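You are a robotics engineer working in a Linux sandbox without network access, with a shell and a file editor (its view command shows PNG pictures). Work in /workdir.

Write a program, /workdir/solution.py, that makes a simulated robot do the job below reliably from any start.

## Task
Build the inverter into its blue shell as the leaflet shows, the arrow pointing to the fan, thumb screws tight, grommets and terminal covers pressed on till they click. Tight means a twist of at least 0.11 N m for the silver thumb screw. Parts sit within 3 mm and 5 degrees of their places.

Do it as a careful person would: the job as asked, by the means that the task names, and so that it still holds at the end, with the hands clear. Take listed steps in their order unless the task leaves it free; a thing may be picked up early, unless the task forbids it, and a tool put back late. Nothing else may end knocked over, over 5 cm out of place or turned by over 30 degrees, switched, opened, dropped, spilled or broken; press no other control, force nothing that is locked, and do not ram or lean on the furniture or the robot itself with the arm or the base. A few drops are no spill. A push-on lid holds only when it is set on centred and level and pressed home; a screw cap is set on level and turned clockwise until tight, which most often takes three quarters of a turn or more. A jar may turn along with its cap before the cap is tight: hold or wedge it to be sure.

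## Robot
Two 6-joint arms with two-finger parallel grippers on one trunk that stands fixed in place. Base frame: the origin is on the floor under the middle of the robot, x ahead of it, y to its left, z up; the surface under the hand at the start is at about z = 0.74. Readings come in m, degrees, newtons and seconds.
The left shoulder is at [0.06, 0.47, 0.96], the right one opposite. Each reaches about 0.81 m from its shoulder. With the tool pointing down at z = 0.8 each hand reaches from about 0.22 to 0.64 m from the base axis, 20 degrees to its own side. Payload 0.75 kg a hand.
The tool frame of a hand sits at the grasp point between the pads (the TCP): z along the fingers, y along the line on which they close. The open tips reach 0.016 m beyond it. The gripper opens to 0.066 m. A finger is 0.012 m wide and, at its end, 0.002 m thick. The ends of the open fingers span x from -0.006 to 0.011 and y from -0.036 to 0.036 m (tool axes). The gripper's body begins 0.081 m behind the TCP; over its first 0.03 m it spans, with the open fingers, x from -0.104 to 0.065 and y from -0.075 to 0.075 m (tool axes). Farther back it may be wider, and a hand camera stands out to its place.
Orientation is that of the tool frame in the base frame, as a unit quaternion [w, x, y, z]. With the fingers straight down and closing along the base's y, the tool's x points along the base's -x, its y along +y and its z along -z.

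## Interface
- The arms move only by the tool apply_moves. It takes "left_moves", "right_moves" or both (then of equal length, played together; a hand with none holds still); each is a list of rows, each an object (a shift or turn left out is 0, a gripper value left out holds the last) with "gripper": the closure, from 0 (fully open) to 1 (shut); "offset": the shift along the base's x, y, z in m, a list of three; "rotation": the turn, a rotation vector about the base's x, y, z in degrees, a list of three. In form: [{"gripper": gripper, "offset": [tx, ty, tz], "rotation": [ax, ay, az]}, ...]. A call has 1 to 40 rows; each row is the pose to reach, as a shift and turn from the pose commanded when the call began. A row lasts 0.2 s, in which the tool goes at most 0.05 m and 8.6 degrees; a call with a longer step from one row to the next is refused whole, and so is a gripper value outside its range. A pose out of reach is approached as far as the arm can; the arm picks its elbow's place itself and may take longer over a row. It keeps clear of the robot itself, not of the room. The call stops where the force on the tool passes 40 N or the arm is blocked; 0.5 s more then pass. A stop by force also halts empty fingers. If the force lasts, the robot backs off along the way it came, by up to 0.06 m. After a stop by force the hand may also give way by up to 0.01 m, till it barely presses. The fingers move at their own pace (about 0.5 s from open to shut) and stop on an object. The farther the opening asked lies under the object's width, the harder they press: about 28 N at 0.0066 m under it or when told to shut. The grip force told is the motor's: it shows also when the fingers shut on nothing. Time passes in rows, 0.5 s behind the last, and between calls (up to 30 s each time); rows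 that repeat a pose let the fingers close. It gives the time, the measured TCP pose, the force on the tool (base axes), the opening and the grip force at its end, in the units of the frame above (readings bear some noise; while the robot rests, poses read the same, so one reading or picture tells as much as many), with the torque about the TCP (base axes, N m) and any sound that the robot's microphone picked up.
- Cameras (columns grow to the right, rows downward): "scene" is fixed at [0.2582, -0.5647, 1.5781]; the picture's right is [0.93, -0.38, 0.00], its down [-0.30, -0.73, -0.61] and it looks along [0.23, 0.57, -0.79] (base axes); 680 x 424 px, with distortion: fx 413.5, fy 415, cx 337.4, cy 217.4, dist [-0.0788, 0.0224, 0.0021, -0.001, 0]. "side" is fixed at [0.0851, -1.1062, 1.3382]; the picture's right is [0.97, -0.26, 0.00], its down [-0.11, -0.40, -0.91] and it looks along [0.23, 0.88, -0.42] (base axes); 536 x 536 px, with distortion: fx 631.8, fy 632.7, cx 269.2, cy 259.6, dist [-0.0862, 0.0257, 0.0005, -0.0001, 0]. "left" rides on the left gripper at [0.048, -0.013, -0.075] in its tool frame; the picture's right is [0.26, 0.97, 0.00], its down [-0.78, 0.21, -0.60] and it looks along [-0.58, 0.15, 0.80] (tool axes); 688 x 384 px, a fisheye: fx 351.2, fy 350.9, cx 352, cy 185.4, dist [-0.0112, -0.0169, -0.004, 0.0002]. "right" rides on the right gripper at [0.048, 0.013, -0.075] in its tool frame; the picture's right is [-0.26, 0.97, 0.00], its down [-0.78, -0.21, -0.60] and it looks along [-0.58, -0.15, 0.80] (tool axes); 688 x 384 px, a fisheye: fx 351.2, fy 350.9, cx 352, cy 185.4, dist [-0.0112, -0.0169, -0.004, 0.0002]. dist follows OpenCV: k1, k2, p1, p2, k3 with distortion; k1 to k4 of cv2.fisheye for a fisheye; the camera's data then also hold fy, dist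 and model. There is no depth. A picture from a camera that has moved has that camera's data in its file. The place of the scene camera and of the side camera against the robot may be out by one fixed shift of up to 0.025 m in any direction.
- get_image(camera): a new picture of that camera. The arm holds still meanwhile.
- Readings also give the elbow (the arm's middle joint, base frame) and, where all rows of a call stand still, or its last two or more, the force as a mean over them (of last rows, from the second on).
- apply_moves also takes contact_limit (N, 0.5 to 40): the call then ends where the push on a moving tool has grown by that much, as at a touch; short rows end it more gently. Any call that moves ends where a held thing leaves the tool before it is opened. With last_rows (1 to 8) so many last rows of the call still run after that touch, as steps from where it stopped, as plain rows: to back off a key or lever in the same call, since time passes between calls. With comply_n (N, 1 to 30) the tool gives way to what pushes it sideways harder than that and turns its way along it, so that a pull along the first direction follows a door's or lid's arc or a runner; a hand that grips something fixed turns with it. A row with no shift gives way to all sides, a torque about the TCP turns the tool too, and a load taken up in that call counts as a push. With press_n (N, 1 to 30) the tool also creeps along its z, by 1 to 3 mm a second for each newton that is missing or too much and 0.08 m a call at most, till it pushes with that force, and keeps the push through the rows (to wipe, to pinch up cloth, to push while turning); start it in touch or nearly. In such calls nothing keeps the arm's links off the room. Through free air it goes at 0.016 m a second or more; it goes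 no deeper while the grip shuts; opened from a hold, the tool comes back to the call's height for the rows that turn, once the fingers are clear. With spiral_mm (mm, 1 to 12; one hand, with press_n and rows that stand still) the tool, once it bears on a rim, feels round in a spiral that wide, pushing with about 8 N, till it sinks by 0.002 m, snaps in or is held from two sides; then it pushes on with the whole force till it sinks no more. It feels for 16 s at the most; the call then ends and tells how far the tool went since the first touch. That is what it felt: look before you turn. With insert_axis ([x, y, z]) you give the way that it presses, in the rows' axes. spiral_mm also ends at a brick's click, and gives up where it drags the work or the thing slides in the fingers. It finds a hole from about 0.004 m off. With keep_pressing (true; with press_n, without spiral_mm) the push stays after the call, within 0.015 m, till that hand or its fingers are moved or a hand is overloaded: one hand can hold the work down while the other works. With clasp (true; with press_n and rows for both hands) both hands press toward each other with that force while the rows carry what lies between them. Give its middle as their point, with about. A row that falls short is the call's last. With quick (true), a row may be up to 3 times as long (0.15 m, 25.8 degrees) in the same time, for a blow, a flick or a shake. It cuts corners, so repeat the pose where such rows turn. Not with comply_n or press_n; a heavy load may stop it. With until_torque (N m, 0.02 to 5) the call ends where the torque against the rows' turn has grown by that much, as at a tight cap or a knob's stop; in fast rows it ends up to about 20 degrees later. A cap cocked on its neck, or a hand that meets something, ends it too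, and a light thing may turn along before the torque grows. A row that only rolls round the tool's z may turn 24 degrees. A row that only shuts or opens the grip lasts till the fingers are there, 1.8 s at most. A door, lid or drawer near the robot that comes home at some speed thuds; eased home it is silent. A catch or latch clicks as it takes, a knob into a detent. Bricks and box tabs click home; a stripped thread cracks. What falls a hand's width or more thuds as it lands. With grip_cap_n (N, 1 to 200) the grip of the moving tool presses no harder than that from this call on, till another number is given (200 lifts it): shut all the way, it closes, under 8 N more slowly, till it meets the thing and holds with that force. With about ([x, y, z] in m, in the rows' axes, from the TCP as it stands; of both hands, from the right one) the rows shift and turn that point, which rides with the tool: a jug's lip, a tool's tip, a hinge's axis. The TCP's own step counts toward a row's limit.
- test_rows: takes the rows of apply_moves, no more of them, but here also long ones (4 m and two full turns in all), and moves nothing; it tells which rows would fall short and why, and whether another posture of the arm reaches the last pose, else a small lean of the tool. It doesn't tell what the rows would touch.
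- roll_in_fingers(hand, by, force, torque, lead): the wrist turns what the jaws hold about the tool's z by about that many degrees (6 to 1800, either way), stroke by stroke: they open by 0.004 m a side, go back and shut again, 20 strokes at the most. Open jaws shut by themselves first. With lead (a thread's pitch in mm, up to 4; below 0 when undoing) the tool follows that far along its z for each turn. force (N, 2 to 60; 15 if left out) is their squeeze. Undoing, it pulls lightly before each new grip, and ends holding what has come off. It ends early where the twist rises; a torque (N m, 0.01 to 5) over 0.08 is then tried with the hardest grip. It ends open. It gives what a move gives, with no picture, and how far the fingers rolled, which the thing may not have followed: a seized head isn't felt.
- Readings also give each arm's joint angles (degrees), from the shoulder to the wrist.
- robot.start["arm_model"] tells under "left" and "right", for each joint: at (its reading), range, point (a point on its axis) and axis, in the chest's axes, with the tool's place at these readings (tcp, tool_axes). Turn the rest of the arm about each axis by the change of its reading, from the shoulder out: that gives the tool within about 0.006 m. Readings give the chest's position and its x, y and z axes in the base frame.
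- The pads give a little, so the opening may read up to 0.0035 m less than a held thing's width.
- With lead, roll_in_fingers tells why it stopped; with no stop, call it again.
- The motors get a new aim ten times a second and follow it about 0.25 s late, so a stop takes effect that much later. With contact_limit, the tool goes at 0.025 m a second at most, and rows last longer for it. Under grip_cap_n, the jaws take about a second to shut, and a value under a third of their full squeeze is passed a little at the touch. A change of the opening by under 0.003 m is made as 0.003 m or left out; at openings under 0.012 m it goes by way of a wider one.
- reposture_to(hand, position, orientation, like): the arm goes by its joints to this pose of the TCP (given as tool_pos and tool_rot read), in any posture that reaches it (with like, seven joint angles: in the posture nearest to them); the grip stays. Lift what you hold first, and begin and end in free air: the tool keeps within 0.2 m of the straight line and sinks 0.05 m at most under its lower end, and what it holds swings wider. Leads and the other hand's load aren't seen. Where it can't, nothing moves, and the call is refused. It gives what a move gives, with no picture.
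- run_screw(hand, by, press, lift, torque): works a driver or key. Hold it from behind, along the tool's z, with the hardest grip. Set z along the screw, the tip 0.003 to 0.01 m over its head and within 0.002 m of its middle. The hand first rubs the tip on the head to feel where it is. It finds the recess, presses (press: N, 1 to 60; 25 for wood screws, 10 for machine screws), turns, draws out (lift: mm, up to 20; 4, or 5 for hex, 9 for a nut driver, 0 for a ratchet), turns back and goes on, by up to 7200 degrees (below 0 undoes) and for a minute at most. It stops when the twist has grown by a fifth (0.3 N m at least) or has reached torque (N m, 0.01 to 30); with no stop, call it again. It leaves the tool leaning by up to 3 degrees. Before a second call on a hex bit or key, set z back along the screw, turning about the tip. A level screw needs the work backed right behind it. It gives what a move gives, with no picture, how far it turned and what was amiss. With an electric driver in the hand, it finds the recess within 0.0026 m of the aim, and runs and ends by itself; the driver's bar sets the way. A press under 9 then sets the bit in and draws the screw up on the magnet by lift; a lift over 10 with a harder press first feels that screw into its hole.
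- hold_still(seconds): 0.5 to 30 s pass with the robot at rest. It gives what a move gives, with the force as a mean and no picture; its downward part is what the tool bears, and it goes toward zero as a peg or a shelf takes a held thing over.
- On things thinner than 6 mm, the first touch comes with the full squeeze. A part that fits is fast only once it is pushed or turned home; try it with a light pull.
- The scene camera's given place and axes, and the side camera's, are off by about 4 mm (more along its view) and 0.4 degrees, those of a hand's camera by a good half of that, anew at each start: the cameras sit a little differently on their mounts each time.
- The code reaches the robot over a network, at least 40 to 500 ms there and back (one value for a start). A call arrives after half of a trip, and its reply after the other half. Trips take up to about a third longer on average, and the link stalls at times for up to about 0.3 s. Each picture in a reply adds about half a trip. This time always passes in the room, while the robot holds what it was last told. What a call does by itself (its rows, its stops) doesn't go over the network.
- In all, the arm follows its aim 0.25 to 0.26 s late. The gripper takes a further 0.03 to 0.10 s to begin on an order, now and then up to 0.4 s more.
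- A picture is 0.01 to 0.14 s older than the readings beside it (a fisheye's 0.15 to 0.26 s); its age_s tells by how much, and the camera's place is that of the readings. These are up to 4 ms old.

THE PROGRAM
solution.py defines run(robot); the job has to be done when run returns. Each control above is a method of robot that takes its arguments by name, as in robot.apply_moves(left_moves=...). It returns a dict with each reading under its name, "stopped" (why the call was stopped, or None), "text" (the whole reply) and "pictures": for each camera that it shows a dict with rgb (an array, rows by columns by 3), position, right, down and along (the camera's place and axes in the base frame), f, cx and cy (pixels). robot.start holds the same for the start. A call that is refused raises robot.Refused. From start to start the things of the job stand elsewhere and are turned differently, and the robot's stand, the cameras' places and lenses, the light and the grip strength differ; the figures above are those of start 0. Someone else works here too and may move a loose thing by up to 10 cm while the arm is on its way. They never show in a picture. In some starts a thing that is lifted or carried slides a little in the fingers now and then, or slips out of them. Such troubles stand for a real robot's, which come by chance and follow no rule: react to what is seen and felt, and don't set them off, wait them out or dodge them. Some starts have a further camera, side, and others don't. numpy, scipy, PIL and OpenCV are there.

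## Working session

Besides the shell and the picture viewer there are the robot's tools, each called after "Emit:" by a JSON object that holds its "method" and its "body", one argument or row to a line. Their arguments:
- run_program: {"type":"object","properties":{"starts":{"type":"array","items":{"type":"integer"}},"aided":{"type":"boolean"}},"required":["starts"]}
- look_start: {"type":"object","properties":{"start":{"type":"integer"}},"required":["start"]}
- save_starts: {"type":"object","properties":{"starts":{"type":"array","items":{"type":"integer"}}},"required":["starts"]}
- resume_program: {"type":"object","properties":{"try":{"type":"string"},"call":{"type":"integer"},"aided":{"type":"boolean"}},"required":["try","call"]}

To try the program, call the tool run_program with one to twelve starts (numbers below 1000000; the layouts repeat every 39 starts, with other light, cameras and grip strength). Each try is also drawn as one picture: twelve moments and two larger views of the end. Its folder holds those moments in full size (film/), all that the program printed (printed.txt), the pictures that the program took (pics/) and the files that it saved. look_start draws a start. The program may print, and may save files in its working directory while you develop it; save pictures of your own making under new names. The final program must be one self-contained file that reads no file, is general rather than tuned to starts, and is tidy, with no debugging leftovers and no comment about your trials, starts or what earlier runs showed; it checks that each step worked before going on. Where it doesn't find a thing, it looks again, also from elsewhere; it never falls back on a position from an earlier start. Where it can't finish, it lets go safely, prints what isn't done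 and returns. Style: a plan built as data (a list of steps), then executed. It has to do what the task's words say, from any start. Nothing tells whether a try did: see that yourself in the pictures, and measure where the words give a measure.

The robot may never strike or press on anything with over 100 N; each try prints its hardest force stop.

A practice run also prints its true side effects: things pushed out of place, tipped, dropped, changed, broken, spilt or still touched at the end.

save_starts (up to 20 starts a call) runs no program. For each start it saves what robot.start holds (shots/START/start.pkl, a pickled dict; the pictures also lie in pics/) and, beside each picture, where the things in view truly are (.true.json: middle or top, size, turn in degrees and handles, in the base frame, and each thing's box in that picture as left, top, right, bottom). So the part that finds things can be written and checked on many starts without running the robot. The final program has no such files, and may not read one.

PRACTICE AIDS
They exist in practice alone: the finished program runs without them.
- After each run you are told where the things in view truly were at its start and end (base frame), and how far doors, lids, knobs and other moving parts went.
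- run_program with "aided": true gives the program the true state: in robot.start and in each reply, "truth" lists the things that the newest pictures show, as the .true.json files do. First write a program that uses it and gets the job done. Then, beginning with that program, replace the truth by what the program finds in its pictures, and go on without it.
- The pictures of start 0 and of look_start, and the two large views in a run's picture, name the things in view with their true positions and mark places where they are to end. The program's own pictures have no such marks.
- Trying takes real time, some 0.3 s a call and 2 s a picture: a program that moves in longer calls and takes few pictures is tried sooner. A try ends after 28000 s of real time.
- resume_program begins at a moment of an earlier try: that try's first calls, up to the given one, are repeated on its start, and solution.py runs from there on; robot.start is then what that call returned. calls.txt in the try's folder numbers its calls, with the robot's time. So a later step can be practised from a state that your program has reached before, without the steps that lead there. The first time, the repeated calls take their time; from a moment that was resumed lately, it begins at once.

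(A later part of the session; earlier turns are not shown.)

```bash
cd /workdir && wc -l src/*.py && cat src/h_arm.py src/i_cell.py
```

```text
   129 src/a_geom.py
   127 src/b_model.py
   127 src/c_view.py
   141 src/d_fit.py
   262 src/e_parts.py
    58 src/f_arm.py
   167 src/g_world.py
   262 src/h_arm.py
   192 src/i_cell.py
   157 src/j_find.py
   141 src/k_survey.py
   221 src/l_ways.py
   173 src/m_stance.py
   365 src/n_skill.py
   287 src/o_fit.py
    55 src/p_plan.py
    79 src/q_run.py
  2943 total


# ---------------------------------------------------------------- driving an arm

STIFFNESS = np.array([2.4, 4.6, 4.0, 0.7, 2.3, 0.15])  # N m for each degree
JUMP = np.array([0.18, 0.2, 0.3, 0.25, 0.45, 0.35])  # degrees by which each joint slips as it breaks free
CHANCE = np.random.default_rng(0)


class Arm:
    """One arm. `q` is where its joints are read, `aim` where they were told to go, `tool` where the fingers truly are."""

    def __init__(self, robot, side, belief):
        self.robot, self.side, self.chain = robot, side, Chain(side)
        self.joints = Joints(belief, self.chain, np.delete(robot.start[side + "_joint angles"], 2))
        self.tool = Frame(belief, self.joints, np.eye(4), doubt(0.8, 0.3))
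        self.clicked = self.busy = False
        self.read(robot.start)
        mount = inv(self.chain.forward(self.q)) @ View(robot.start["pictures"][side]).T
        self.camera = Frame(belief, self.tool, mount, doubt([2.5, 2.5, 4.0], 0.25))
        self.aim, self.aim_known = self.q.copy(), False
        self.bias, self.drag = np.zeros(6), np.zeros(6)
        self.load = self.leg = self.partner = self.view = None
        self.greys, self.spoilt, self.clockwise = [], [], self.chain.sense * np.eye(6)[5]

    @property
    def q(self):
        return self.joints.q

    def read(self, reply):
        self.reply = reply
        self.clicked |= any(line.startswith("heard") and ("snap" in line or "click" in line) for line in reply["text"].splitlines())
        self.gap = reply[self.side + "_finger_gap"] / MM
        self.force, self.moment = (np.array(reply[self.side + key]) for key in ("_contact_force", "_moment"))
        w, x, y, z = reply[self.side + "_tool_rot"]
        self.note(pose(reply[self.side + "_tool_pos"], Rotation.from_quat([x, y, z, w]).as_matrix()),
                  np.delete(reply[self.side + "_joint angles"], 2))

    def note(self, T, q):
        """Take in the tool's pose as read. What the offsets leave unexplained fades as the posture changes."""
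        for _ in range(2):
            J = self.chain.jacobian(q) / np.array([1e-4] * 3 + [1e-3] * 3)[:, None]
            now = self.chain.forward(q)
            miss = np.r_[(T - now)[:3, 3] / 1e-4, now[:3, :3] @ twist(inv(now) @ T)[3:] / 1e-3]
            q = q + np.linalg.solve(J.T @ J + np.eye(6) / 0.1 ** 2, J.T @ miss)
        moved = norm((q - self.q) * (1, 1, 1, 0.5, 0.5, 0.3))
        kept = np.exp(-moved / 40)
        self.tool.T = untwist(kept * twist(self.tool.T))
        self.tool.loosen((1 - kept ** 2) * doubt(0.9, 0.35) + min(1.0, moved) * doubt(0.12, 0.05), kept)
        self.joints.q = q

    def joints_for_all(self, poses):
        """The readings at which the fingers truly have each of these poses; NaN where they cannot."""
        return self.chain.inverse(poses @ inv(self.tool.T)) - self.joints.offset

    def joints_for(self, T):
        q = self.joints_for_all(T)
        return None if np.isnan(q[0]) else q

    def reach(self, T):
        q = self.joints_for(T)
        if q is None:
            raise Trouble("a place is out of the %s arm's reach" % self.side)
        return q

    def pose_at(self, q):
        return self.chain.forward(q + self.joints.offset) @ self.tool.T

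    # ---- moving

    def lead(self, q, strain):
        """The aim that holds joints at q against weight, with a share of each one's friction (-1 to 1) taken up."""
        sag, friction = lag(self.chain, q)
        return q - sag - self.bias + (friction + self.drag) * strain

    def aims_for(self, path):
        """The aims that take the joints along a path, and leave them at its end with no strain."""
        aims, q, strain = [], self.q, np.zeros(6)
        for goal in path:
            strain, q = np.clip(strain + (goal - q) / 0.1, -1, 1), goal
            aims.append(self.lead(goal, strain))
        return aims + [aims[-1], self.lead(q, 0)]

    def rows_for(self, aims):
        first, rows = self.chain.forward(self.aim), []
        for T in map(self.chain.forward, aims):
            rows.append({"offset": (T - first)[:3, 3].tolist(), "rotation": np.degrees(twist(T @ inv(first))[3:]).tolist()})
        return rows

    def play(self, aims, gap=None, **options):
        """Send joint aims as rows, splitting those that are too long."""
        steps = []
        for a, b in zip([self.aim] + list(aims), aims):
            metres, degrees = gap_between(self.chain.forward(a), self.chain.forward(b))
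            rolling = self.aim_known and not (a - b)[:5].any()
            rows = abs(a - b)[5] / 22.0 if rolling else max(metres / 0.046, degrees / 8.0)
            steps += list(np.linspace(a, b, 2 + int(rows))[1:])
        while steps:
            now, steps = steps[:40], steps[40:]
            rows = self.rows_for(now)
            if gap is not None:
                rows = [dict(row, gripper=float(np.clip(1 - gap / FINGER_TRAVEL, 0, 1))) for row in rows]
            self.read(self.robot.apply_moves(**{self.side + "_moves": rows}, **options))
            self.aim = np.array(now[-1])
            hitch = self.reply["stopped"] or "hand out of reach" in self.reply["text"] and "kept back by the robot's own limits"
            if hitch:
                for arm in (self, self.partner):
                    arm.read(self.reply)
                    arm.lose_aim()
                if self.load and "left the tool" in hitch:
                    self.drop()
                raise Stopped("the %s hand was %s" % (self.side, hitch))

    def lose_aim(self):
        """The robot has set the aim by itself; it can only be guessed until the next absolute order."""
        self.aim, self.aim_known = self.lead(self.q, 0), False

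    def relax(self):
        """Stay here, and press on nothing."""
        self.play([self.lead(self.q, 0)] * 2)

    def unload(self):
        self.load, self.busy, self.bias, self.drag = None, False, np.zeros(6), np.zeros(6)

    def drop(self):
        """Give the load up for lost."""
        self.load.lose()
        self.unload()
        self.grip(self.leg.grasp.opening)

    @property
    def touches(self):
        """Whether something bears the hand up. Of the force's parts, only the vertical one is told well enough."""
        return self.force[2] > 7

    def steer(self, path, gap=None, free=True):
        """Take the joints along a path. In free air, what they fall short by is allowed for from then on."""
        start = self.q
        self.play(self.aims_for(path), gap)
        miss, late = self.q - path[-1], path[-1] - ([start] + list(path))[len(path) // 2]
        if free and np.abs(miss).max() > 4:
            self.aim_known, self.bias = False, np.zeros(6)
            raise Stopped("the %s hand has not got where it was sent" % self.side)
        if free and not self.touches:
            sure = (np.abs(late) > 0.3) & (late * (path[-1] - start) > 0)
            self.bias += np.where(sure, np.where(np.abs(miss) > 0.4, 0.8, 0.35) * miss, 0)

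    def line(self, goal, pace=0.025):
        """Joints along the straight line to a pose, slowing towards its end."""
        start = self.tool.pose
        metres, degrees = gap_between(start, goal)
        whole = left = max(metres, degrees * 4 * MM, 0.1 * MM)
        path = []
        while left > 0:
            left = max(0.0, left - np.clip(0.45 * left, 0.8 * MM, pace))
            path.append(self.reach(blend(start, goal, 1 - left / whole)))
        return path

    def glide(self, goal, gap=None, pace=0.025, free=True):
        self.steer(self.line(goal, pace), gap, free)

    def draw_back(self, distance):
        self.glide(self.tool.pose @ shift(z=-distance), pace=0.012, free=False)

    def leverage(self, spot):
        """The twist of a frame on the tool for each degree of each joint, and the joint that best moves it along its z."""
        J = adjoint(inv(self.tool.T @ spot)) @ self.joints.slope()[:, self.joints.slot]
        return J, max((0, 1, 2, 4), key=lambda j: abs(unit(J[:3, j])[2]))

    def nudge(self, step):
        """Move joints by a little, and learn from how far they got."""
        goal, way = self.q + step, np.sign(step)
        count = int(np.clip(np.abs(step).max() / 0.25, 1, 5))
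        self.play([self.lead(q, way) for q in np.linspace(self.q, goal, count + 1)[1:]] + [self.lead(goal, way), self.lead(goal, 0)])
        miss = np.clip(self.q - goal, -1, 1) * np.abs(way) * (not self.touches)
        self.bias += 0.35 * miss
        self.drag = np.clip(self.drag - 0.25 * miss * way, -0.15, 0.8)

    def settle(self, goal, spot, slack, short=0.0, tries=10):
        """Bring a frame on the tool to `short` above its goal, on the arc by which `advance` goes there.

        `slack` is the miss that will do, in mm and degrees. Joints slip by jumps, so this takes some tries.
        Returns the miss that is left, in units of the slack.
        """
        scale = np.r_[np.array(slack[:3]) * MM, np.radians(slack[3:])]
        for k in range(tries + 1):
            J, joint = self.leverage(spot)
            slide = np.eye(6) - np.outer(J[:, joint] / J[2, joint] * (1, 1, 0, 1, 1, 1), np.eye(6)[2]) * (short > 0)
            miss = (slide @ twist(inv(self.tool.pose @ spot) @ goal) + (0, 0, short, 0, 0, 0)) / scale
            if np.abs(miss).max() < 1 + 0.1 * k or k == tries or self.touches:
                return np.abs(miss).max()
            J = slide @ J / scale[:, None]
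            moving = CHANCE.random((3000, 6)) < 0.5
            A = J * moving[:, None]
            steps = np.linalg.solve(A.transpose(0, 2, 1) @ A + 0.3 * np.eye(6), (miss @ A)[..., None])[..., 0]
            steps += moving * CHANCE.normal(size=steps.shape) * JUMP * CHANCE.random((len(steps), 1))
            steps[np.abs(steps) < 0.7 * JUMP] = 0
            cost = ((miss - steps @ J.T) ** 2).sum(axis=1) + (steps != 0) @ (0.2 * JUMP * np.linalg.norm(J, axis=0)) ** 2
            self.nudge(steps[np.argmin(cost + 0.3 * (steps ** 2).sum(axis=1) + 1e3 * ~steps.any(axis=1))])

    def advance(self, spot, distance):
        """Move a frame on the tool down its z by one joint alone, which keeps it truest."""
        J, joint = self.leverage(spot)
        self.play(self.aims_for(np.linspace(self.q, self.q - np.eye(6)[joint] * distance / J[2, joint], 4)[1:]))

    def swing_to(self, q):
        """Go to joints through free air by an absolute order, after which the aim is known."""
        aim = self.lead(q, np.clip((q - self.q) / 0.5, -1, 1))
        T = self.chain.forward(aim)
        x, y, z, w = Rotation.from_matrix(T[:3, :3]).as_quat()
        self.read(self.robot.reposture_to(hand=self.side, position=T[:3, 3].tolist(), orientation=[w, x, y, z],
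                                          like=np.insert(aim, 2, 0).tolist()))
        self.aim, self.aim_known = aim, True

    def grip(self, gap, **options):
        """Open or shut the fingers to a gap in mm."""
        self.play([self.aim] * 2, gap, **options)

    def yielding(self, force, point):
        """By how many degrees the aims must lead the joints for a force (base axes) at a point of the tool (tool axes)."""
        J = np.degrees(self.chain.jacobian(self.q + self.joints.offset))
        return J.T @ np.r_[force, np.cross(self.tool.pose[:3, :3] @ point, force)] / STIFFNESS

    def tremor(self, spot, reach, rows):
        """Changes of the aims that shake a frame on the tool by `reach`, and end in a rest.

        Only the pitch is stiff enough to keep a part sliding; meanwhile the rolls sweep it sideways.
        """
        lever, beats = np.linalg.norm(self.leverage(spot)[0][:3], axis=0), 2 * np.pi * (np.arange(rows) + 0.5)
        waves = np.c_[np.zeros((rows, 3)), np.sin(beats / rows) * (min(reach / lever[3], 1.5) + 0.3),
                      np.sign(np.sin(beats / 4)) * (reach / lever[4] + 0.5), np.sin(beats / 8)]
        return np.pad(waves, ((1, 2), (0, 0)))

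    def rub(self, goal, spot, force, reach):
        """Press a frame on the tool down its z and rub it about, so that it slips in where it has caught."""
        q, down = self.reach(goal), -(goal @ spot)[:3, 2]
        strain = np.clip((self.reach(pose(0.01 * down) @ goal) - q) / 0.4, -1, 1) * (1, 1, 1, 0, 0, 0)
        self.play(self.lead(q, strain) + self.yielding(force * down, spot[:3, 3]) + self.tremor(spot, reach, 16))

    # ---- seeing

    def take(self, picture):
        """A picture of this hand's camera, placed as well as is known, with the fingers masked."""
        view = self.view = View(picture, self.greys)
        view.arm, view.reply, view.q, view.fingers = self, self.reply, self.q, fingers(round(self.gap * 2) / 2)
        view.frame, view.T = self.camera, self.camera.pose
        width, height = view.size
        rays = view.rays(np.stack(np.meshgrid(np.arange(1, width, 3), np.arange(1, height, 3)), -1))
        own = self.camera.T
        hidden = (view.fingers.cast(own[:3, 3], rays @ own[:3, :3].T)[1] >= 0) | (rays[:, 2] < 0.5)
        hidden = cv2.resize(hidden.reshape((height + 1) // 3, -1).astype(np.uint8), (width, height), interpolation=cv2.INTER_NEAREST)
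        view.clear = 1 - cv2.dilate(hidden, np.ones((5, 5), np.uint8))
        return view

    def picture(self):
        return self.robot.get_image(camera=self.side)["pictures"][self.side]

    def sight_fingers(self, picture):
        """Find how the camera sits on the hand from the open fingers in its picture. Tells whether they were seen."""
        view = View(picture)
        view.frame = self.camera
        return measure(view, self.tool, fingers(round(self.gap * 2) / 2), floor=doubt(0.1, 0.1), least=0.3)[1]


# ---------------------------------------------------------------- the robot at its bench

EASY = np.array([30, 10, 80, 0, 80, 0])
PARKED = np.array([8, -14, 121, 0, 73, 0])
JOINT_SPARE = np.array([5, 2.5, 10, 15, 5, 12])
SLIP = carried(pose(PINCH), doubt([2.5, 0.3, 2.5], [1, 8, 1]))  # how a held part may slide, in the tool frame
GAZES = np.array([turn(Z, b) @ turn(Y, 180 - s) @ turn(Z, r) for s in (8, 20, 32, 44) for b in range(0, 360, 20) for r in range(0, 360, 20)])


def hand(gap):
    return [(fingers(round(gap)), np.eye(4)), (HAND_BODY, np.eye(4))]


def room(pieces, T, scenery, far=0.01):
    """How far the pieces (shapes and their poses in a frame at T) keep from the scenery, up to `far`."""
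    for (shape, own), (other, there) in itertools.product(pieces, scenery):
        if far > -0.01:
            far = min(far, separation(shape, T @ own, other, there, max(far, 0.0)))
    return far


def headroom(pieces, T):
    """How far the pieces keep above the bench."""
    return min(apply(T @ own, shape.corners)[:, 2].min() for shape, own in pieces) - TABLE


def effort(arm, T):
    """How much harder than at ease it is for an arm to work at each of many tool poses; infinite where it cannot.

    Poses like those at which its work has lately been `spoilt` count as harder.
    """
    q = arm.joints_for_all(T)
    _, shoulder, elbow, twisted, pitch, roll = np.moveaxis(q, -1, 0)
    inside = ((q > JOINT_RANGE[0] + JOINT_SPARE) & (q < JOINT_RANGE[1] - JOINT_SPARE)).all(axis=-1)
    over = np.maximum(0, [(shoulder - 56) / 8, (shoulder - 63) / 1.2, (58 - elbow) / 15, (elbow - 145) / 15, (35 - pitch) / 18,
                          (pitch - 105) / 12, (abs(twisted) - 45) / 45, (abs(roll) - 130) / 25])
    motor = T[..., :3, :] @ (-0.11, 0, -0.116, 1)
    on_deck = (motor[..., 0] < 0.22) & (motor[..., 2] < 0.885)
    failed = sum(1.5 * np.exp(-(((T - S)[..., :2, 1:] / (0.2, 0.2, 0.02)) ** 2).sum(axis=(-1, -2))) for S in arm.spoilt)
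    return np.where(inside & (T[..., 2, 2] < -0.35) & ~on_deck, (over ** 2).sum(axis=0) + failed, np.inf)


def spaced(arm, stops):
    """Joints in steps of one row along straight runs between the stops, easing off at both ends."""
    stops = np.array(stops)
    fine = np.vstack([np.linspace(a, b, 8, endpoint=False) for a, b in zip(stops, stops[1:])] + [stops[-1]])
    poses = [arm.chain.forward(q) for q in fine]
    rows = np.cumsum([0] + [max(np.divide(gap_between(a, b), (0.035, 7.0))) + 1e-6 for a, b in zip(poses, poses[1:])])
    marks = np.linspace(0, rows[-1], int(rows[-1]) + 2)[1:]
    marks = np.r_[marks[0] / 3, marks[:-1], marks[-1] - marks[0] * np.array([0.45, 0.15, 0])]
    return list(np.array([np.interp(marks, rows, column) for column in fine.T]).T)


class Cell:
    """The arms, the things, and the ways of the hands between them."""

    def __init__(self, robot):
        self.robot, self.belief, self.things = robot, Belief(), []
        self.bench = Frame(self.belief, None, np.eye(4), doubt(0, 0))
        self.arms = [Arm(robot, side, self.belief) for side in ("left", "right")]
        self.arms[0].partner, self.arms[1].partner = self.arms[::-1]
        self.bounds, self.attempt = [], None

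    def add(self, kind):
        self.things.append(Thing(self.belief, kind))
        return self.things[-1]

    def all(self, kind):
        return [t for t in self.things if t.kind is kind]

    def one(self, kind):
        return self.all(kind)[0]

    def riders(self, thing):
        """A thing and all that is built into it."""
        return [thing] + [r for t in self.things if t.parent is thing for r in self.riders(t)]

    def scenery(self, without=()):
        """The shapes and poses of all that a hand may run into."""
        return [(t.shape, t.pose) for t in self.things if t not in without and t.pose[2, 3] > 0] + self.bounds[1:] + [(DECK, np.eye(4))]

    # ---- looking

    def observe(self, arm, *doubted, only=None):
        """Take a picture and measure the things near the hand in it. The load and the `doubted` may have shifted."""
        view = arm.take(arm.picture())
        self.measure_in(view, only or self.things, doubted)
        return view

    def measure_in(self, view, things, doubted=()):
        eye, load = view.frame.pose[:3, 3], view.arm.load
        view.fits, view.missed = {}, {}
        for thing in sorted(things, key=lambda t: (t is not load, t not in doubted, -t.shape.radius)):
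            ray, size = thing.middle - eye, thing.shape.radius
            if thing.watched and norm(ray) < 0.3 + size and angle_between(ray, view.T[:3, 2]) < 60 + np.degrees(size / norm(ray)):
                jolt = carried(inv(thing.T), SLIP) if thing is load else thing.play() if thing in doubted or thing.kind is LOWER else None
                least = thing.kind.least + (0.15 if jolt is None and thing.kind.small else 0)
                screens = self.screening(thing, eye)
                aspects = [(thing.shape, screens, least)]
                if thing.kind.face and angle_between(-ray, thing.pose[:3, 2]) < 50:
                    whole = thing is not load and (thing.kind is not SCREW or thing.rest is not None and thing.rest.lying)
                    aspects = [(thing.kind.face, screens + [(view.fingers, view.arm.tool.pose)], 0.5)] + aspects * whole
                for aspect in aspects:
                    fit, believed = measure(view, thing, *aspect, jolt=jolt)
                    if believed:
                        break
                (view.fits if believed else view.missed)[thing] = fit

    def screening(self, thing, eye):
        """The things that may stand between the eye and this one."""
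        ray, screens = thing.middle - eye, []
        for other in self.things:
            to = other.middle - eye
            aside = norm(to - ray * np.clip(to @ ray / (ray @ ray), 0, 1))
            if other is not thing and other.watched and aside < other.shape.radius + thing.shape.radius:
                screens.append((other.shape, other.pose))
        return screens

    def look_at(self, target, distance, *doubted, unlike=None, arms=None):
        """Observe a point from the easiest free place; with `unlike`, from another side than in that picture."""
        options = []
        for arm in arms or self.arms:
            eyes = pose(target) @ GAZES @ shift(z=-distance)
            T = eyes @ turn(X, -10) @ inv(arm.camera.T)
            q = arm.joints_for_all(T)
            cost = effort(arm, T) + (np.arccos(-GAZES[:, 2, 2]) / 0.44) ** 2 + (((q - arm.q) / (200, 200, 200, 90, 200, 200)) ** 2).sum(axis=1)
            cost += arm.busy * 1e3 + (self.bounds == []) * 1e3 * np.maximum(0, T[:, 0, 3] - 0.57)
            if unlike is not None:
                cost += 4 * np.maximum(0, 1 - np.linalg.norm(eyes[:, :3, 3] - unlike.T[:3, 3], axis=1) / (0.7 * distance))
            options += [(cost[k], arm, T[k]) for k in np.argsort(cost)[:150] if cost[k] < 100]
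        safe = 0.07 if any(thing.lost and thing.shape.high[2] > 0.04 for thing in self.things) else 0.035
        for _, arm, T in sorted(options, key=lambda option: option[0]):
            if headroom(hand(FINGER_TRAVEL), T) > safe and room(hand(FINGER_TRAVEL), T, self.scenery(), 0.02) > 0.015:
                self.travel(arm, T, None if arm.load else FINGER_TRAVEL)
                return self.observe(arm, *doubted)
        raise Blind("there is no place to look from")

    # ---- moving

    def route(self, arm, goal, gap):
        """Joints by which the hand and its load get to a goal through free air."""
        other = arm.partner
        scenery = self.scenery(self.riders(arm.load) if arm.load else ()) + [(shape, other.tool.pose) for shape, _ in hand(other.gap)]
        pieces = hand(max(gap, arm.gap)) + ([(arm.load.shape, arm.load.T)] if arm.load else [])

        def room_at(q):
            T = arm.pose_at(q)
            return room(pieces, T, scenery, min(0.02, headroom(pieces, T)))

        def raised(q, height):
            T = arm.pose_at(q)
            inward = unit((arm.chain.shoulder - T[:3, 3]) * (1, 1, 0))
            tries = (arm.joints_for(pose(height * (Z + k * inward)) @ T) for k in (0, 0.4, 0.8, -0.6))
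            return next((r for r in tries if r is not None and room_at(r) > min(0.012, room_at(q))), q)

        start, best = arm.q, (-1.0, None)
        ends = room_at(start), room_at(goal)
        tops = [arm.pose_at(q)[2, 3] for q in (start, goal)]
        for level, via in [(z, []) for z in (0, 0.83, 0.86, 0.89, 0.93, 0.98)] + [(z, [EASY]) for z in (0.9, 1.0)]:
            stops = [raised(q, level - z) if level > z + 0.01 else q for q, z in zip((start, goal), tops)]
            between = [np.r_[(start + goal)[0] / 2, q[1:3] - 15, q[3:5], (start + goal)[5] / 2] for q in via]
            path = spaced(arm, [start, stops[0]] + between + [stops[1], goal])
            worst = 1.0
            for k, q in enumerate(path[:-1]):
                need = min(0.015, ends[0] + 0.002 * k, ends[1] + 0.002 * (len(path) - 2 - k)) - MM
                worst = min(worst, room_at(q) - need)
                if worst < best[0]:
                    break
            if worst >= 0:
                return path
            best = max(best, (worst, path), key=lambda pair: pair[0])
        if best[0] < -0.008:
            raise Trouble("the %s hand has no free way" % arm.side)
        return best[1]

    def travel(self, arm, T, gap=None):
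        """Take a hand to a pose, round all that is known to be in the way."""
        goal = arm.reach(T)
        if not arm.partner.busy:
            self.park(arm.partner)
        self.go(arm, goal, gap)

    def go(self, arm, goal, gap=None):
        if not arm.aim_known:
            arm.swing_to(arm.q)
        arm.steer(self.route(arm, goal, gap or arm.gap), gap)

    def park(self, arm):
        if np.abs(arm.q - PARKED)[:5].max() > 5:
            self.go(arm, np.r_[PARKED[:5], arm.q[5] / 2])
```

```bash
cd /workdir && cat src/l_ways.py src/m_stance.py
```

```text
# ---------------------------------------------------------------- choosing grasps, and sites at which to change them

@dataclass(frozen=True)
class Entry:
    """The `heights` at which a part may catch on its way in, and how true its `lead` must be there (`slack`, in mm and degrees).

    `rubs` are the forces and reaches with which it may be worked free. A narrow `hole` is looked for on its own.
    """
    heights: tuple
    hover: float
    lead: np.ndarray
    slack: tuple
    rubs: tuple = ((2, 1.5), (3.5, 2), (5, 2.5), (6.5, 3))
    hole: Face = None


def screw_entry(mouth, radius, neck):
    """For a screw whose tip enters a hole, and passes its narrowest place, when the screw is that high (mm) over its place."""
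    return Entry((neck * MM,), 0.02, shift(z=-0.0175), (0.3, 0.3, 1.2, 1.5, 1.5, 9), ((1, 0.8), (1.5, 1.1), (2, 1.5)),
                 Face(radius, mouth - 17.5, hole=True))


Site = namedtuple("Site", "T fee host entry rest seat", defaults=[None])  # T: a part's pose there; fee: the cost of a stop there on the way
Leg = namedtuple("Leg", "thing arm grasp pick site place")  # pick, place: the part's poses, spun to suit the grasp
FLAT_ENTRY = Entry((0.0,), 0.03, np.eye(4), (3, 3, 1.2, 1.5, 1.5, 8), rubs=())
STRIP_ENTRY = screw_entry(10, 2.5, 10)
RACK_ENTRY = Entry((0.013,), 0.025, np.eye(4), (0.6, 0.6, 1.2, 1.5, 1.5, 1.5))
TOPPLING = resting(55, 11.3, 24)  # a screw that the hand cannot lay quite flat


class Floor(Chart):
    """How much free bench there is round each spot."""

    def __init__(self, scenery):
        super().__init__((0.52, 0, TABLE), (0.42, 0.7), 2 * MM)
        free = np.pad(np.ones(np.subtract(self.points.shape[:2], 2), np.uint8), 1)
        for corners in by_height(scenery):
            self.fill(free, corners, 0)
        self.room = cv2.distanceTransform(free, cv2.DIST_L2, 5) * self.step

    def clearance(self, shape, poses):
        """How far a shape keeps from all else in each of many poses."""
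        found = []
        for some in np.array_split(poses, 1 + len(poses) // 1000):
            cells = self.cells(shape.footprint @ some[:, :2, :3].transpose(0, 2, 1) + some[:, None, :2, 3]) + 0.5
            found.append(self.room.ravel()[np.ravel_multi_index(cells.astype(int).T, self.room.shape, "clip")].min(axis=0))
        return np.concatenate(found)


def level_poses(xs, ys, yaws):
    poses = np.tile([flat(0, 0, yaw) for yaw in yaws], (len(xs), len(ys), 1, 1, 1))
    poses[..., 0, 3], poses[..., 1, 3] = xs[:, None, None], ys[:, None]
    return poses.reshape(-1, 4, 4)


def under(points, poses, margin):
    """Whether the case in each of many poses comes within a margin of each of some points."""
    x, y = np.moveaxis(np.abs((points[:, :2] - poses[:, None, :2, 3]) @ poses[:, :2, :2]) - margin, -1, 0)
    return (x < 0.118) & (y < 0.046) | (x < 0.095) & (y < 0.072 - margin / 3)


def in_the_way(cell, points, poses):
    """Whether the case in each of many poses would keep the hands from each of some points. Far off, they come in at a slant."""
    ways = np.array([(arm.chain.shoulder - points) * (1, 1, 0) for arm in cell.arms])
    way = ways[np.linalg.norm(ways, axis=2).argmin(axis=0), np.arange(len(points))]
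    slant = np.clip(np.linalg.norm(way, axis=1, keepdims=True) - 0.55, 0, 0.08) * unit(way)
    return under(points, poses, 0.033) | under(points + slant, poses, 0.033)


def reach_costs(cell, grasps, poses):
    """What it costs to work at each pose of a part, for each arm and each grasp."""
    if len(poses) > 1 and len(poses) * len(grasps) > 30000:
        return np.vstack([reach_costs(cell, grasps, some) for some in np.array_split(poses, 2)])
    tools = poses[..., None, :, :] @ np.array([g.T for g in grasps])
    tools[..., 2, 3] += 0.025
    leaning = (np.arccos(np.clip(-tools[..., 2, 2], -1, 1)) / 1.0) ** 2 + np.array([g.cost for g in grasps]) / 2
    return np.stack([effort(arm, tools) + leaning for arm in cell.arms], axis=-2)


def slant(grasp):
    """By how many degrees a grasp leans about its closing line; above zero, the camera comes over the part's top."""
    return round(np.degrees(np.arctan2(grasp.T[2, 0], -grasp.T[2, 2])))


def crowding(grasp, at, scenery, out=0.025 * Z, hover=0 * Z):
    """The cost of what stands near the open hand on a part at a pose, and on its ways from there; infinite if it touches.

    The part leaves by `out`, and is brought by way of `hover`.
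    """
    T, (jaws, body) = at @ grasp.T, hand(grasp.opening)
    least = 0.006
    for away in (0 * Z, out / 3, out, -0.008 * T[:3, 2], -0.02 * T[:3, 2], -0.04 * T[:3, 2]):
        least = room([jaws], pose(away) @ T, scenery, least)
        if least < 0.0005:
            return np.inf
    behind = min(room([body], pose(away) @ T, scenery, 0.012) for away in (0 * Z, -0.04 * T[:3, 2], hover))
    return np.inf if behind < 0 else ((0.006 - least) / 0.005) ** 2 + ((0.012 - behind) / 0.012) ** 2


def roomy(kind, seat):
    """Where the open hand must have room on a part that is built in. The liner is let go with the fingers nearly shut."""
    return shift(z=0.03) @ seat if kind is LINER else seat


def strewn(cell):
    """The small parts that lie about."""
    return [t for t in cell.things if t.kind.small and t.seat is None and not t.lost]


def resting_sites(cell, things, at_once=False):
    """Where a part may be put down for a while: on the free bench, and a screw in the strip.

    Small parts can be cleared away for a shell, unless it has to be put down `at_once`; then a small part may also be tipped over.
    """
    kind, sites = things[0].kind, []
    moving = cell.riders(things[0]) if len(things) == 1 else []
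    clearable = strewn(cell) if kind in (LOWER, UPPER) and not at_once else []
    floor, points = Floor(cell.scenery(moving + clearable) + cell.bounds), np.reshape([t.middle for t in clearable], (-1, 3))
    tipped = kind.small and (at_once or kind is not SCREW and any(t.rest and t.rest.lying for t in things))
    for rest in [] if kind in (FAN, OUTLET) else kind.rests[:1] + [TOPPLING if kind is SCREW else kind.rests[-1]] * tipped:
        yaws = [0] if rest.turns == 1 else range(0, 360 if rest.lying else 360 // kind.sides, 30)
        apart = 0.035 if rest.lying else 0.025
        poses = level_poses(np.arange(0.225, 0.66, apart), np.arange(-0.4, 0.41, apart), yaws) @ rest.T
        fees = 2 + rest.lying + 8 * (rest is TOPPLING) + 4 * under(points, poses, 0.025).sum(axis=1)
        sites += [Site(T, fee + max(0, 1 - free / 0.05), cell.bench, FLAT_ENTRY, rest)
                  for T, fee, free in zip(poses, fees, floor.clearance(kind.shape, poses)) if free > 0.012]
    for x, _ in STRIP_HOLES[:4] if kind is SCREW else ():
        T = cell.one(STRIP).pose @ shift(x * MM, 0, 0.0215)
        if all(norm((t.pose - T)[:2, 3]) > 0.012 for t in cell.things if t.kind.small):
            sites.append(Site(T, 3, cell.one(STRIP), STRIP_ENTRY, kind.rests[1]))
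    return sites


class Relay:
    """The ways by which the hands may get one of some like parts from where it lies to other sites, in one leg or more.

    `cost` has a row for each pose at each site, the parts' own sites first, and a column for each arm and grasp.
    """

    def __init__(self, cell, things, sites, slants=(-90, 90), grasps=None):
        self.cell, self.things, self.kind = cell, things, things[0].kind
        sunk = [min(0, headroom([(t.shape, np.eye(4))], t.pose)) for t in things]
        self.sites = [Site(shift(z=-z) @ t.pose, np.inf, None, None, t.rest) for t, z in zip(things, sunk)] + sites
        self.grasps, self.vetted = grasps or self.kind.grasps, set()
        like = {lying: self.kind.alike(np.eye(4), lying) for lying in (False, True)}
        poses = [site.T @ like[bool(site.rest and site.rest.lying)] for site in self.sites]
        counts = [len(p) for p in poses]
        self.poses, self.first = np.vstack(poses), np.cumsum([0] + counts[:-1])
        self.site = np.repeat(np.arange(len(counts)), counts)
        self.fees = np.array([site.fee for site in self.sites])
        cost = reach_costs(cell, self.grasps, self.poses)
        for k, grasp in enumerate(self.grasps):
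            corners = apply(grasp.T, np.vstack([shape.hull for shape, _ in hand(grasp.opening)]))
            cost[(self.poses[:, 2, :3] @ corners.T).min(axis=1) + self.poses[:, 2, 3] < TABLE - 0.0006, :, k] = np.inf
            if not slants[0] <= slant(grasp) <= slants[1]:
                cost[np.repeat([site.rest is None for site in self.sites], counts), :, k] = np.inf
        self.cost = cost

    def vet(self, row, k):
        """Count in what stands in the way of a grasp at a row's pose. Tells whether that had not been done yet."""
        if (row, k) in self.vetted:
            return False
        self.vetted.add((row, k))
        index, at = self.site[row], self.poses[row]
        site, thing = self.sites[index], self.things[min(index, len(self.things) - 1)]
        scenery = self.cell.scenery(self.cell.riders(thing) if site.host is None or len(self.things) == 1 else ())
        at, out = (roomy(self.kind, at), at[:3, 2]) if site.rest is None else (shift(z=0.002) @ at, Z)
        hover = site.entry.heights[0] + site.entry.hover if site.entry else 0
        tool = self.poses[row] @ self.grasps[k].T
        stops = np.array([pose(-0.003 * out) @ tool, tool @ shift(z=-0.04), pose(max(hover, self.kind.rise) * out) @ tool])
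        self.cost[row, :, k] += [np.inf if np.isnan(arm.joints_for_all(stops)).any() else 0 for arm in self.cell.arms]
        self.cost[row, :, k] += crowding(self.grasps[k], at, scenery, self.kind.rise * out, hover * out)
        return True

    def spread(self):
        """The least costs of getting a part to each row and into each grasp, and whence it comes in each case."""
        cost = self.cost.reshape(len(self.poses), -1)
        at = np.where(np.arange(len(self.sites)) < len(self.things), 0.0, np.inf)
        for _ in range(4):
            taking = at[self.site, None] + cost
            source, held = taking.argmin(axis=0), taking.min(axis=0)
            leaving = held + cost
            column, arrived = leaving.argmin(axis=1), leaving.min(axis=1)
            at = np.minimum(at, np.minimum.reduceat(arrived, self.first) + self.fees)
        return arrived, column, held, source

    def holds(self, vetted):
        """What it costs to have a part in each arm's hand in each grasp."""
        for row, k in np.argwhere(np.isfinite(self.cost[self.site < len(self.things)]).any(axis=1)) if vetted else ():
            self.vet(row, k)
        return self.spread()[2].reshape(2, -1)

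    def way(self, prices):
        """The cost and the legs of the best way to a site, given a price for ending at each."""
        prices = np.r_[np.full(len(self.things), np.inf), prices][self.site]
        for _ in range(1500):
            arrived, column, _, source = self.spread()
            row = (arrived + prices).argmin()
            total, legs = (arrived + prices)[row], []
            while np.isfinite(total) and (not legs or self.site[legs[0][0]] >= len(self.things)):
                if legs:
                    rows = np.flatnonzero(self.site == self.site[legs[0][0]])
                    row = rows[arrived[rows].argmin()]
                legs.insert(0, (source[column[row]], row, *divmod(column[row], len(self.grasps))))
            if not any([self.vet(row, k) for start, end, _, k in legs for row in (start, end)]):
                return total, [Leg(self.things[self.site[legs[0][0]]], self.cell.arms[arm], self.grasps[k], self.poses[start],
                                   self.sites[self.site[end]], self.poses[end]) for start, end, arm, k in legs]
        return np.inf, []

    def outlets(self, arm):
        """The legs by which an arm may put down the part that it holds: the easiest one for each sort of site."""
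        side, away = self.cell.arms.index(arm), np.linalg.norm((self.poses - self.poses[0])[:, :2, 3], axis=1)
        prices = self.fees[self.site] + away / 0.15 + in_the_way(self.cell, self.poses[:, :3, 3], self.cell.one(LOWER).pose[None])[0]
        while np.isfinite(total := self.cost[:, side, 0] + prices).any():
            row = total.argmin()
            site = self.sites[self.site[row]]
            if not self.vet(row, 0):
                yield Leg(self.things[0], arm, self.grasps[0], self.poses[0], site, self.poses[row])
                prices[np.array([other.rest is site.rest for other in self.sites])[self.site]] = np.inf


# ---------------------------------------------------------------- choosing where the case stands

Move = namedtuple("Move", "cost sweep leg")  # sweep: the poses that the case passes through on this leg
UPPER_SEAT = shift(z=0.03)
FIN_GRASPS = [g._replace(T=UPPER_SEAT @ g.T) for x in (0, -45, 45)
              for g in pinches((x, 0, 42), (Y, -Y), 41.6, 8, (0, 22, -22, 42, -42), 14, abs(x) / 150)]
WALL_GRASPS = [g for x, y in ((-27, -44.5), (-50, -44.5), (36, 44.5), (55, 44.5))
               for g in pinches((x, y, 29.6), (Y, -Y), 3, 15, (0, 22, -22, 42, -42), cost=abs(x) / 150)]
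NEVER = 50.0  # the cost of what cannot be done


def levelled(T):
    return flat(T[0, 3], T[1, 3], heading(T[:3, 0]))


def free_seats(cell, step):
    return [seat for seat in step.seats if not any(t.seat is seat for t in cell.things)]


def loose(cell, kind):
    return [t for t in cell.all(kind) if t.seat is None]


def built_before(kind):
    """The shapes and poses that make up the case when the turn of a kind of part comes."""
    steps = itertools.takewhile(lambda step: step.kind is not kind, PLAN)
    return [(LOWER.shape, np.eye(4))] + [(step.kind.shape, seat) for step in steps for seat in step.seats]


def finishing(cell, step, poses):
    """What it costs to make a step's part fast in each of many poses."""
    if step.finish is None:
        return np.zeros(len(poses))
    return np.min([reach_costs(cell, [step.finish], poses @ spin) for spin in spins(np.eye(4), 3)], axis=(0, 2, 3))


def tightness(clearance):
    return np.where(clearance < 0.008, np.inf, np.maximum(0, 1 - clearance / 0.025))


def strides(A, B):
    """How much of a move it is from each of many poses on the bench to another."""
    turned = np.arccos(np.clip((A[..., :2, 0] * B[..., :2, 0]).sum(axis=-1), -1, 1))
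    return np.hypot(np.linalg.norm((A - B)[..., :2, 3], axis=-1) / 0.2, turned)


class Slides:
    """The ways of dragging the case, as a graph with a node for each stance and for each grasp that is within reach there."""

    def __init__(self, poses, neighbours, cost, hindrance):
        self.count = count = len(poses)
        usable = (cost < 3.5) & np.isfinite(hindrance)[:, None]
        stance, column = np.nonzero(usable)
        self.stance, self.column = np.r_[np.arange(count), stance], np.r_[np.full(count, -1), column]
        node = count - 1 + np.cumsum(usable).reshape(usable.shape)
        (a, b), source = neighbours, len(self.stance)
        pair, k = np.nonzero(usable[a] & usable[b])
        toll = strides(poses[a], poses[b])[pair] * (1 + 0.6 * cost[a[pair], k] + 0.3 * hindrance[a[pair]])
        edges = [(node[a[pair], k], node[b[pair], k], toll), (stance, node[usable], cost[usable] / 2),
                 (node[usable], stance, 2 + cost[usable] / 2), (np.full(count, source), np.arange(count), np.ones(count))]
        start, end, weight = map(np.concatenate, zip(*edges))
        self.graph = coo_matrix((weight + 1e-6, (start, end)), (source + 1,) * 2).tocsr()

    def costs(self, prices):
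        """The least cost from each stance, given a price for ending at each."""
        self.graph.data[-self.count:] = prices + 1e-6
        far, self.next = dijkstra(self.graph, indices=len(self.stance), return_predecessors=True, limit=prices.min() + 2 * NEVER)
        return far[:self.count]

    def first_leg(self):
        """The arm and grasp, and the stances, of the first leg from the last stance under the latest prices."""
        nodes = [self.next[self.count - 1]]
        while nodes[-1] >= self.count:
            nodes.append(self.next[nodes[-1]])
        return self.column[nodes[0]], self.stance[nodes[:-1]]


class Stances:
    """The poses in which the case has room on the bench, and what the steps of the job cost in each.

    `barred` lists steps with poses of the case in which there turned out to be no way to do them.
    """

    def __init__(self, cell):
        self.cell, self.tables, self.barred = cell, {}, []
        grid = np.arange(0.3, 0.66, 0.01), np.arange(-0.36, 0.37, 0.02), np.arange(0, 360, 15)
        poses = level_poses(*grid)
        clearance = Floor([(t.shape, t.pose) for t in cell.things if not t.kind.grasps and not t.lost] + cell.bounds).clearance(LOWER.shape, poses)
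        free = np.isfinite(tightness(clearance))
        self.grid, self.tight = poses[free], tightness(clearance[free])
        index = np.where(free, np.cumsum(free) - 1, -1).reshape([len(g) for g in grid])
        index = np.pad(index, ((1, 1), (1, 1), (0, 0)), constant_values=-1)
        ways = [way for way in itertools.product((-1, 0, 1), repeat=3) if 0 < np.abs(way).sum() < 3]
        pairs = np.hstack([(index.ravel(), np.roll(index, way, (0, 1, 2)).ravel()) for way in ways])
        self.neighbours = pairs[:, (pairs >= 0).all(axis=0)]
        self.handles = {closed: [g._replace(cost=g.cost + c) for g in grasps
                                 if (c := crowding(g, np.eye(4), built_before(RED_COVER if closed else UPPER))) < 2]
                        for closed, grasps in ((False, WALL_GRASPS), (True, FIN_GRASPS))}

    def table(self, key, costs):
        """Costs at all stances and, in a last row, where the case stands now."""
        if key not in self.tables:
            self.tables[key] = costs(self.grid)
        return np.vstack([self.tables[key], costs(self.poses[-1:])])

    def grasping(self, grasps):
        return self.table(id(grasps), lambda poses: reach_costs(self.cell, grasps, poses).reshape(len(poses), -1))

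    def filling(self, step, seat):
        """What filling a seat costs at each stance, for each arm and grasp."""
        def costs(poses):
            cost = np.full((len(poses), 2, len(step.kind.grasps)), np.inf)
            for at, k, snug in step.fitting[id(seat)]:
                cost[..., k] = np.minimum(cost[..., k], snug + reach_costs(self.cell, [step.kind.grasps[k]], poses @ at)[..., 0])
            return cost + finishing(self.cell, step, poses @ seat)[:, None, None]

        steadying = self.grasping(FIN_GRASPS).reshape(len(self.poses), 2, -1).min(axis=2)[:, ::-1, None] / 2 if step.steadied else 0
        return self.table(id(seat), costs) + steadying

    def move(self, steps, stuck):
        """The move of the case that best serves the steps to come, or None if it had better stay.

        The steps are gone through backwards, to find what the rest of the job costs from each stance, later moves included.
        """
        cell, case, here = self.cell, self.cell.one(LOWER), len(self.grid)
        self.poses = np.vstack([self.grid, levelled(case.pose)[None]])
        near = np.flatnonzero(strides(self.grid, self.poses[here]) < 0.25)
        neighbours = np.hstack([self.neighbours, (near, np.full(len(near), here))])
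        later, hindrance, handles = 0, np.r_[self.tight, 0], self.handles[True]
        for step in steps[::-1]:
            parts, seats = loose(cell, step.kind), free_seats(cell, step)
            barred = sum((NEVER * (strides(self.poses, T) < 0.3) for failed, T in self.barred if failed is step), np.zeros(len(self.poses)))
            for part in parts:
                if part in stuck:
                    hindrance[:-1] += np.where(under(part.middle[None], self.grid, 0.015)[:, 0], np.inf, 0)
                    barred += NEVER * in_the_way(cell, part.middle[None], self.poses)[:, 0]
                elif part.kind.small:
                    hindrance[:-1] += 1.5 * in_the_way(cell, part.middle[None], self.grid)[:, 0]
                elif part.parent is None:
                    hindrance[:-1] += tightness(Floor([(part.shape, part.pose)]).clearance(LOWER.shape, self.grid))
            handles = {UPPER: self.handles[False], BOARD: LOWER.grasps}.get(step.kind, handles)
            grip = self.grasping(handles)
            slides = None if handles is LOWER.grasps else Slides(self.poses, neighbours, grip, hindrance)
            held = Relay(cell, parts, resting_sites(cell, parts)).holds(vetted=step is steps[0])
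            costs = [np.minimum((self.filling(step, seat) + held).min(axis=(1, 2)), NEVER) for seat in seats]
            onward = {(): later}
            for left in (c for n in range(len(seats)) for c in itertools.combinations(range(len(seats)), n + 1)):
                value = np.min([costs[k] + onward[tuple(j for j in left if j != k)] for k in left], axis=0) + barred * (len(left) == 1)
                prices = value + hindrance
                moving = slides.costs(prices) if slides else 2 + grip.min(axis=1) + (prices + grip.min(axis=1)).min()
                if step.kind is SCREW and len(left) == len(step.seats):
                    moving = moving + 15  # the upper shell is not fast yet
                later = onward[left] = np.minimum(value, moving)
        if moving[here] > value[here] - 0.3:
            return None
        if slides is None:
            move = self.lift(prices[:-1])
            return move if move and move.cost < value[here] else None
        column, path = slides.first_leg()
        arm, k = divmod(column, len(handles))
        site = Site(self.poses[path[-1]], 0, cell.bench, None, LOWER.rests[0])
        return Move(moving[here], self.poses[path], Leg(case, cell.arms[arm], handles[k], self.poses[here], site, site.T))

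    def lift(self, prices):
        """The best way to carry the case to a stance."""
        cell, case = self.cell, self.cell.one(LOWER)
        best = np.argsort(prices + self.grasping(LOWER.grasps)[:-1].min(axis=1))[:400]
        sites = resting_sites(cell, [case])
        goals = [Site(T, np.inf, cell.bench, FLAT_ENTRY, LOWER.rests[0]) for T in self.grid[best]]
        cost, legs = Relay(cell, [case], sites + goals).way(np.r_[np.full(len(sites), np.inf), prices[best] + 1.2])
        return Move(cost, np.array([leg.place for leg in legs]), legs[0]) if legs else None
```

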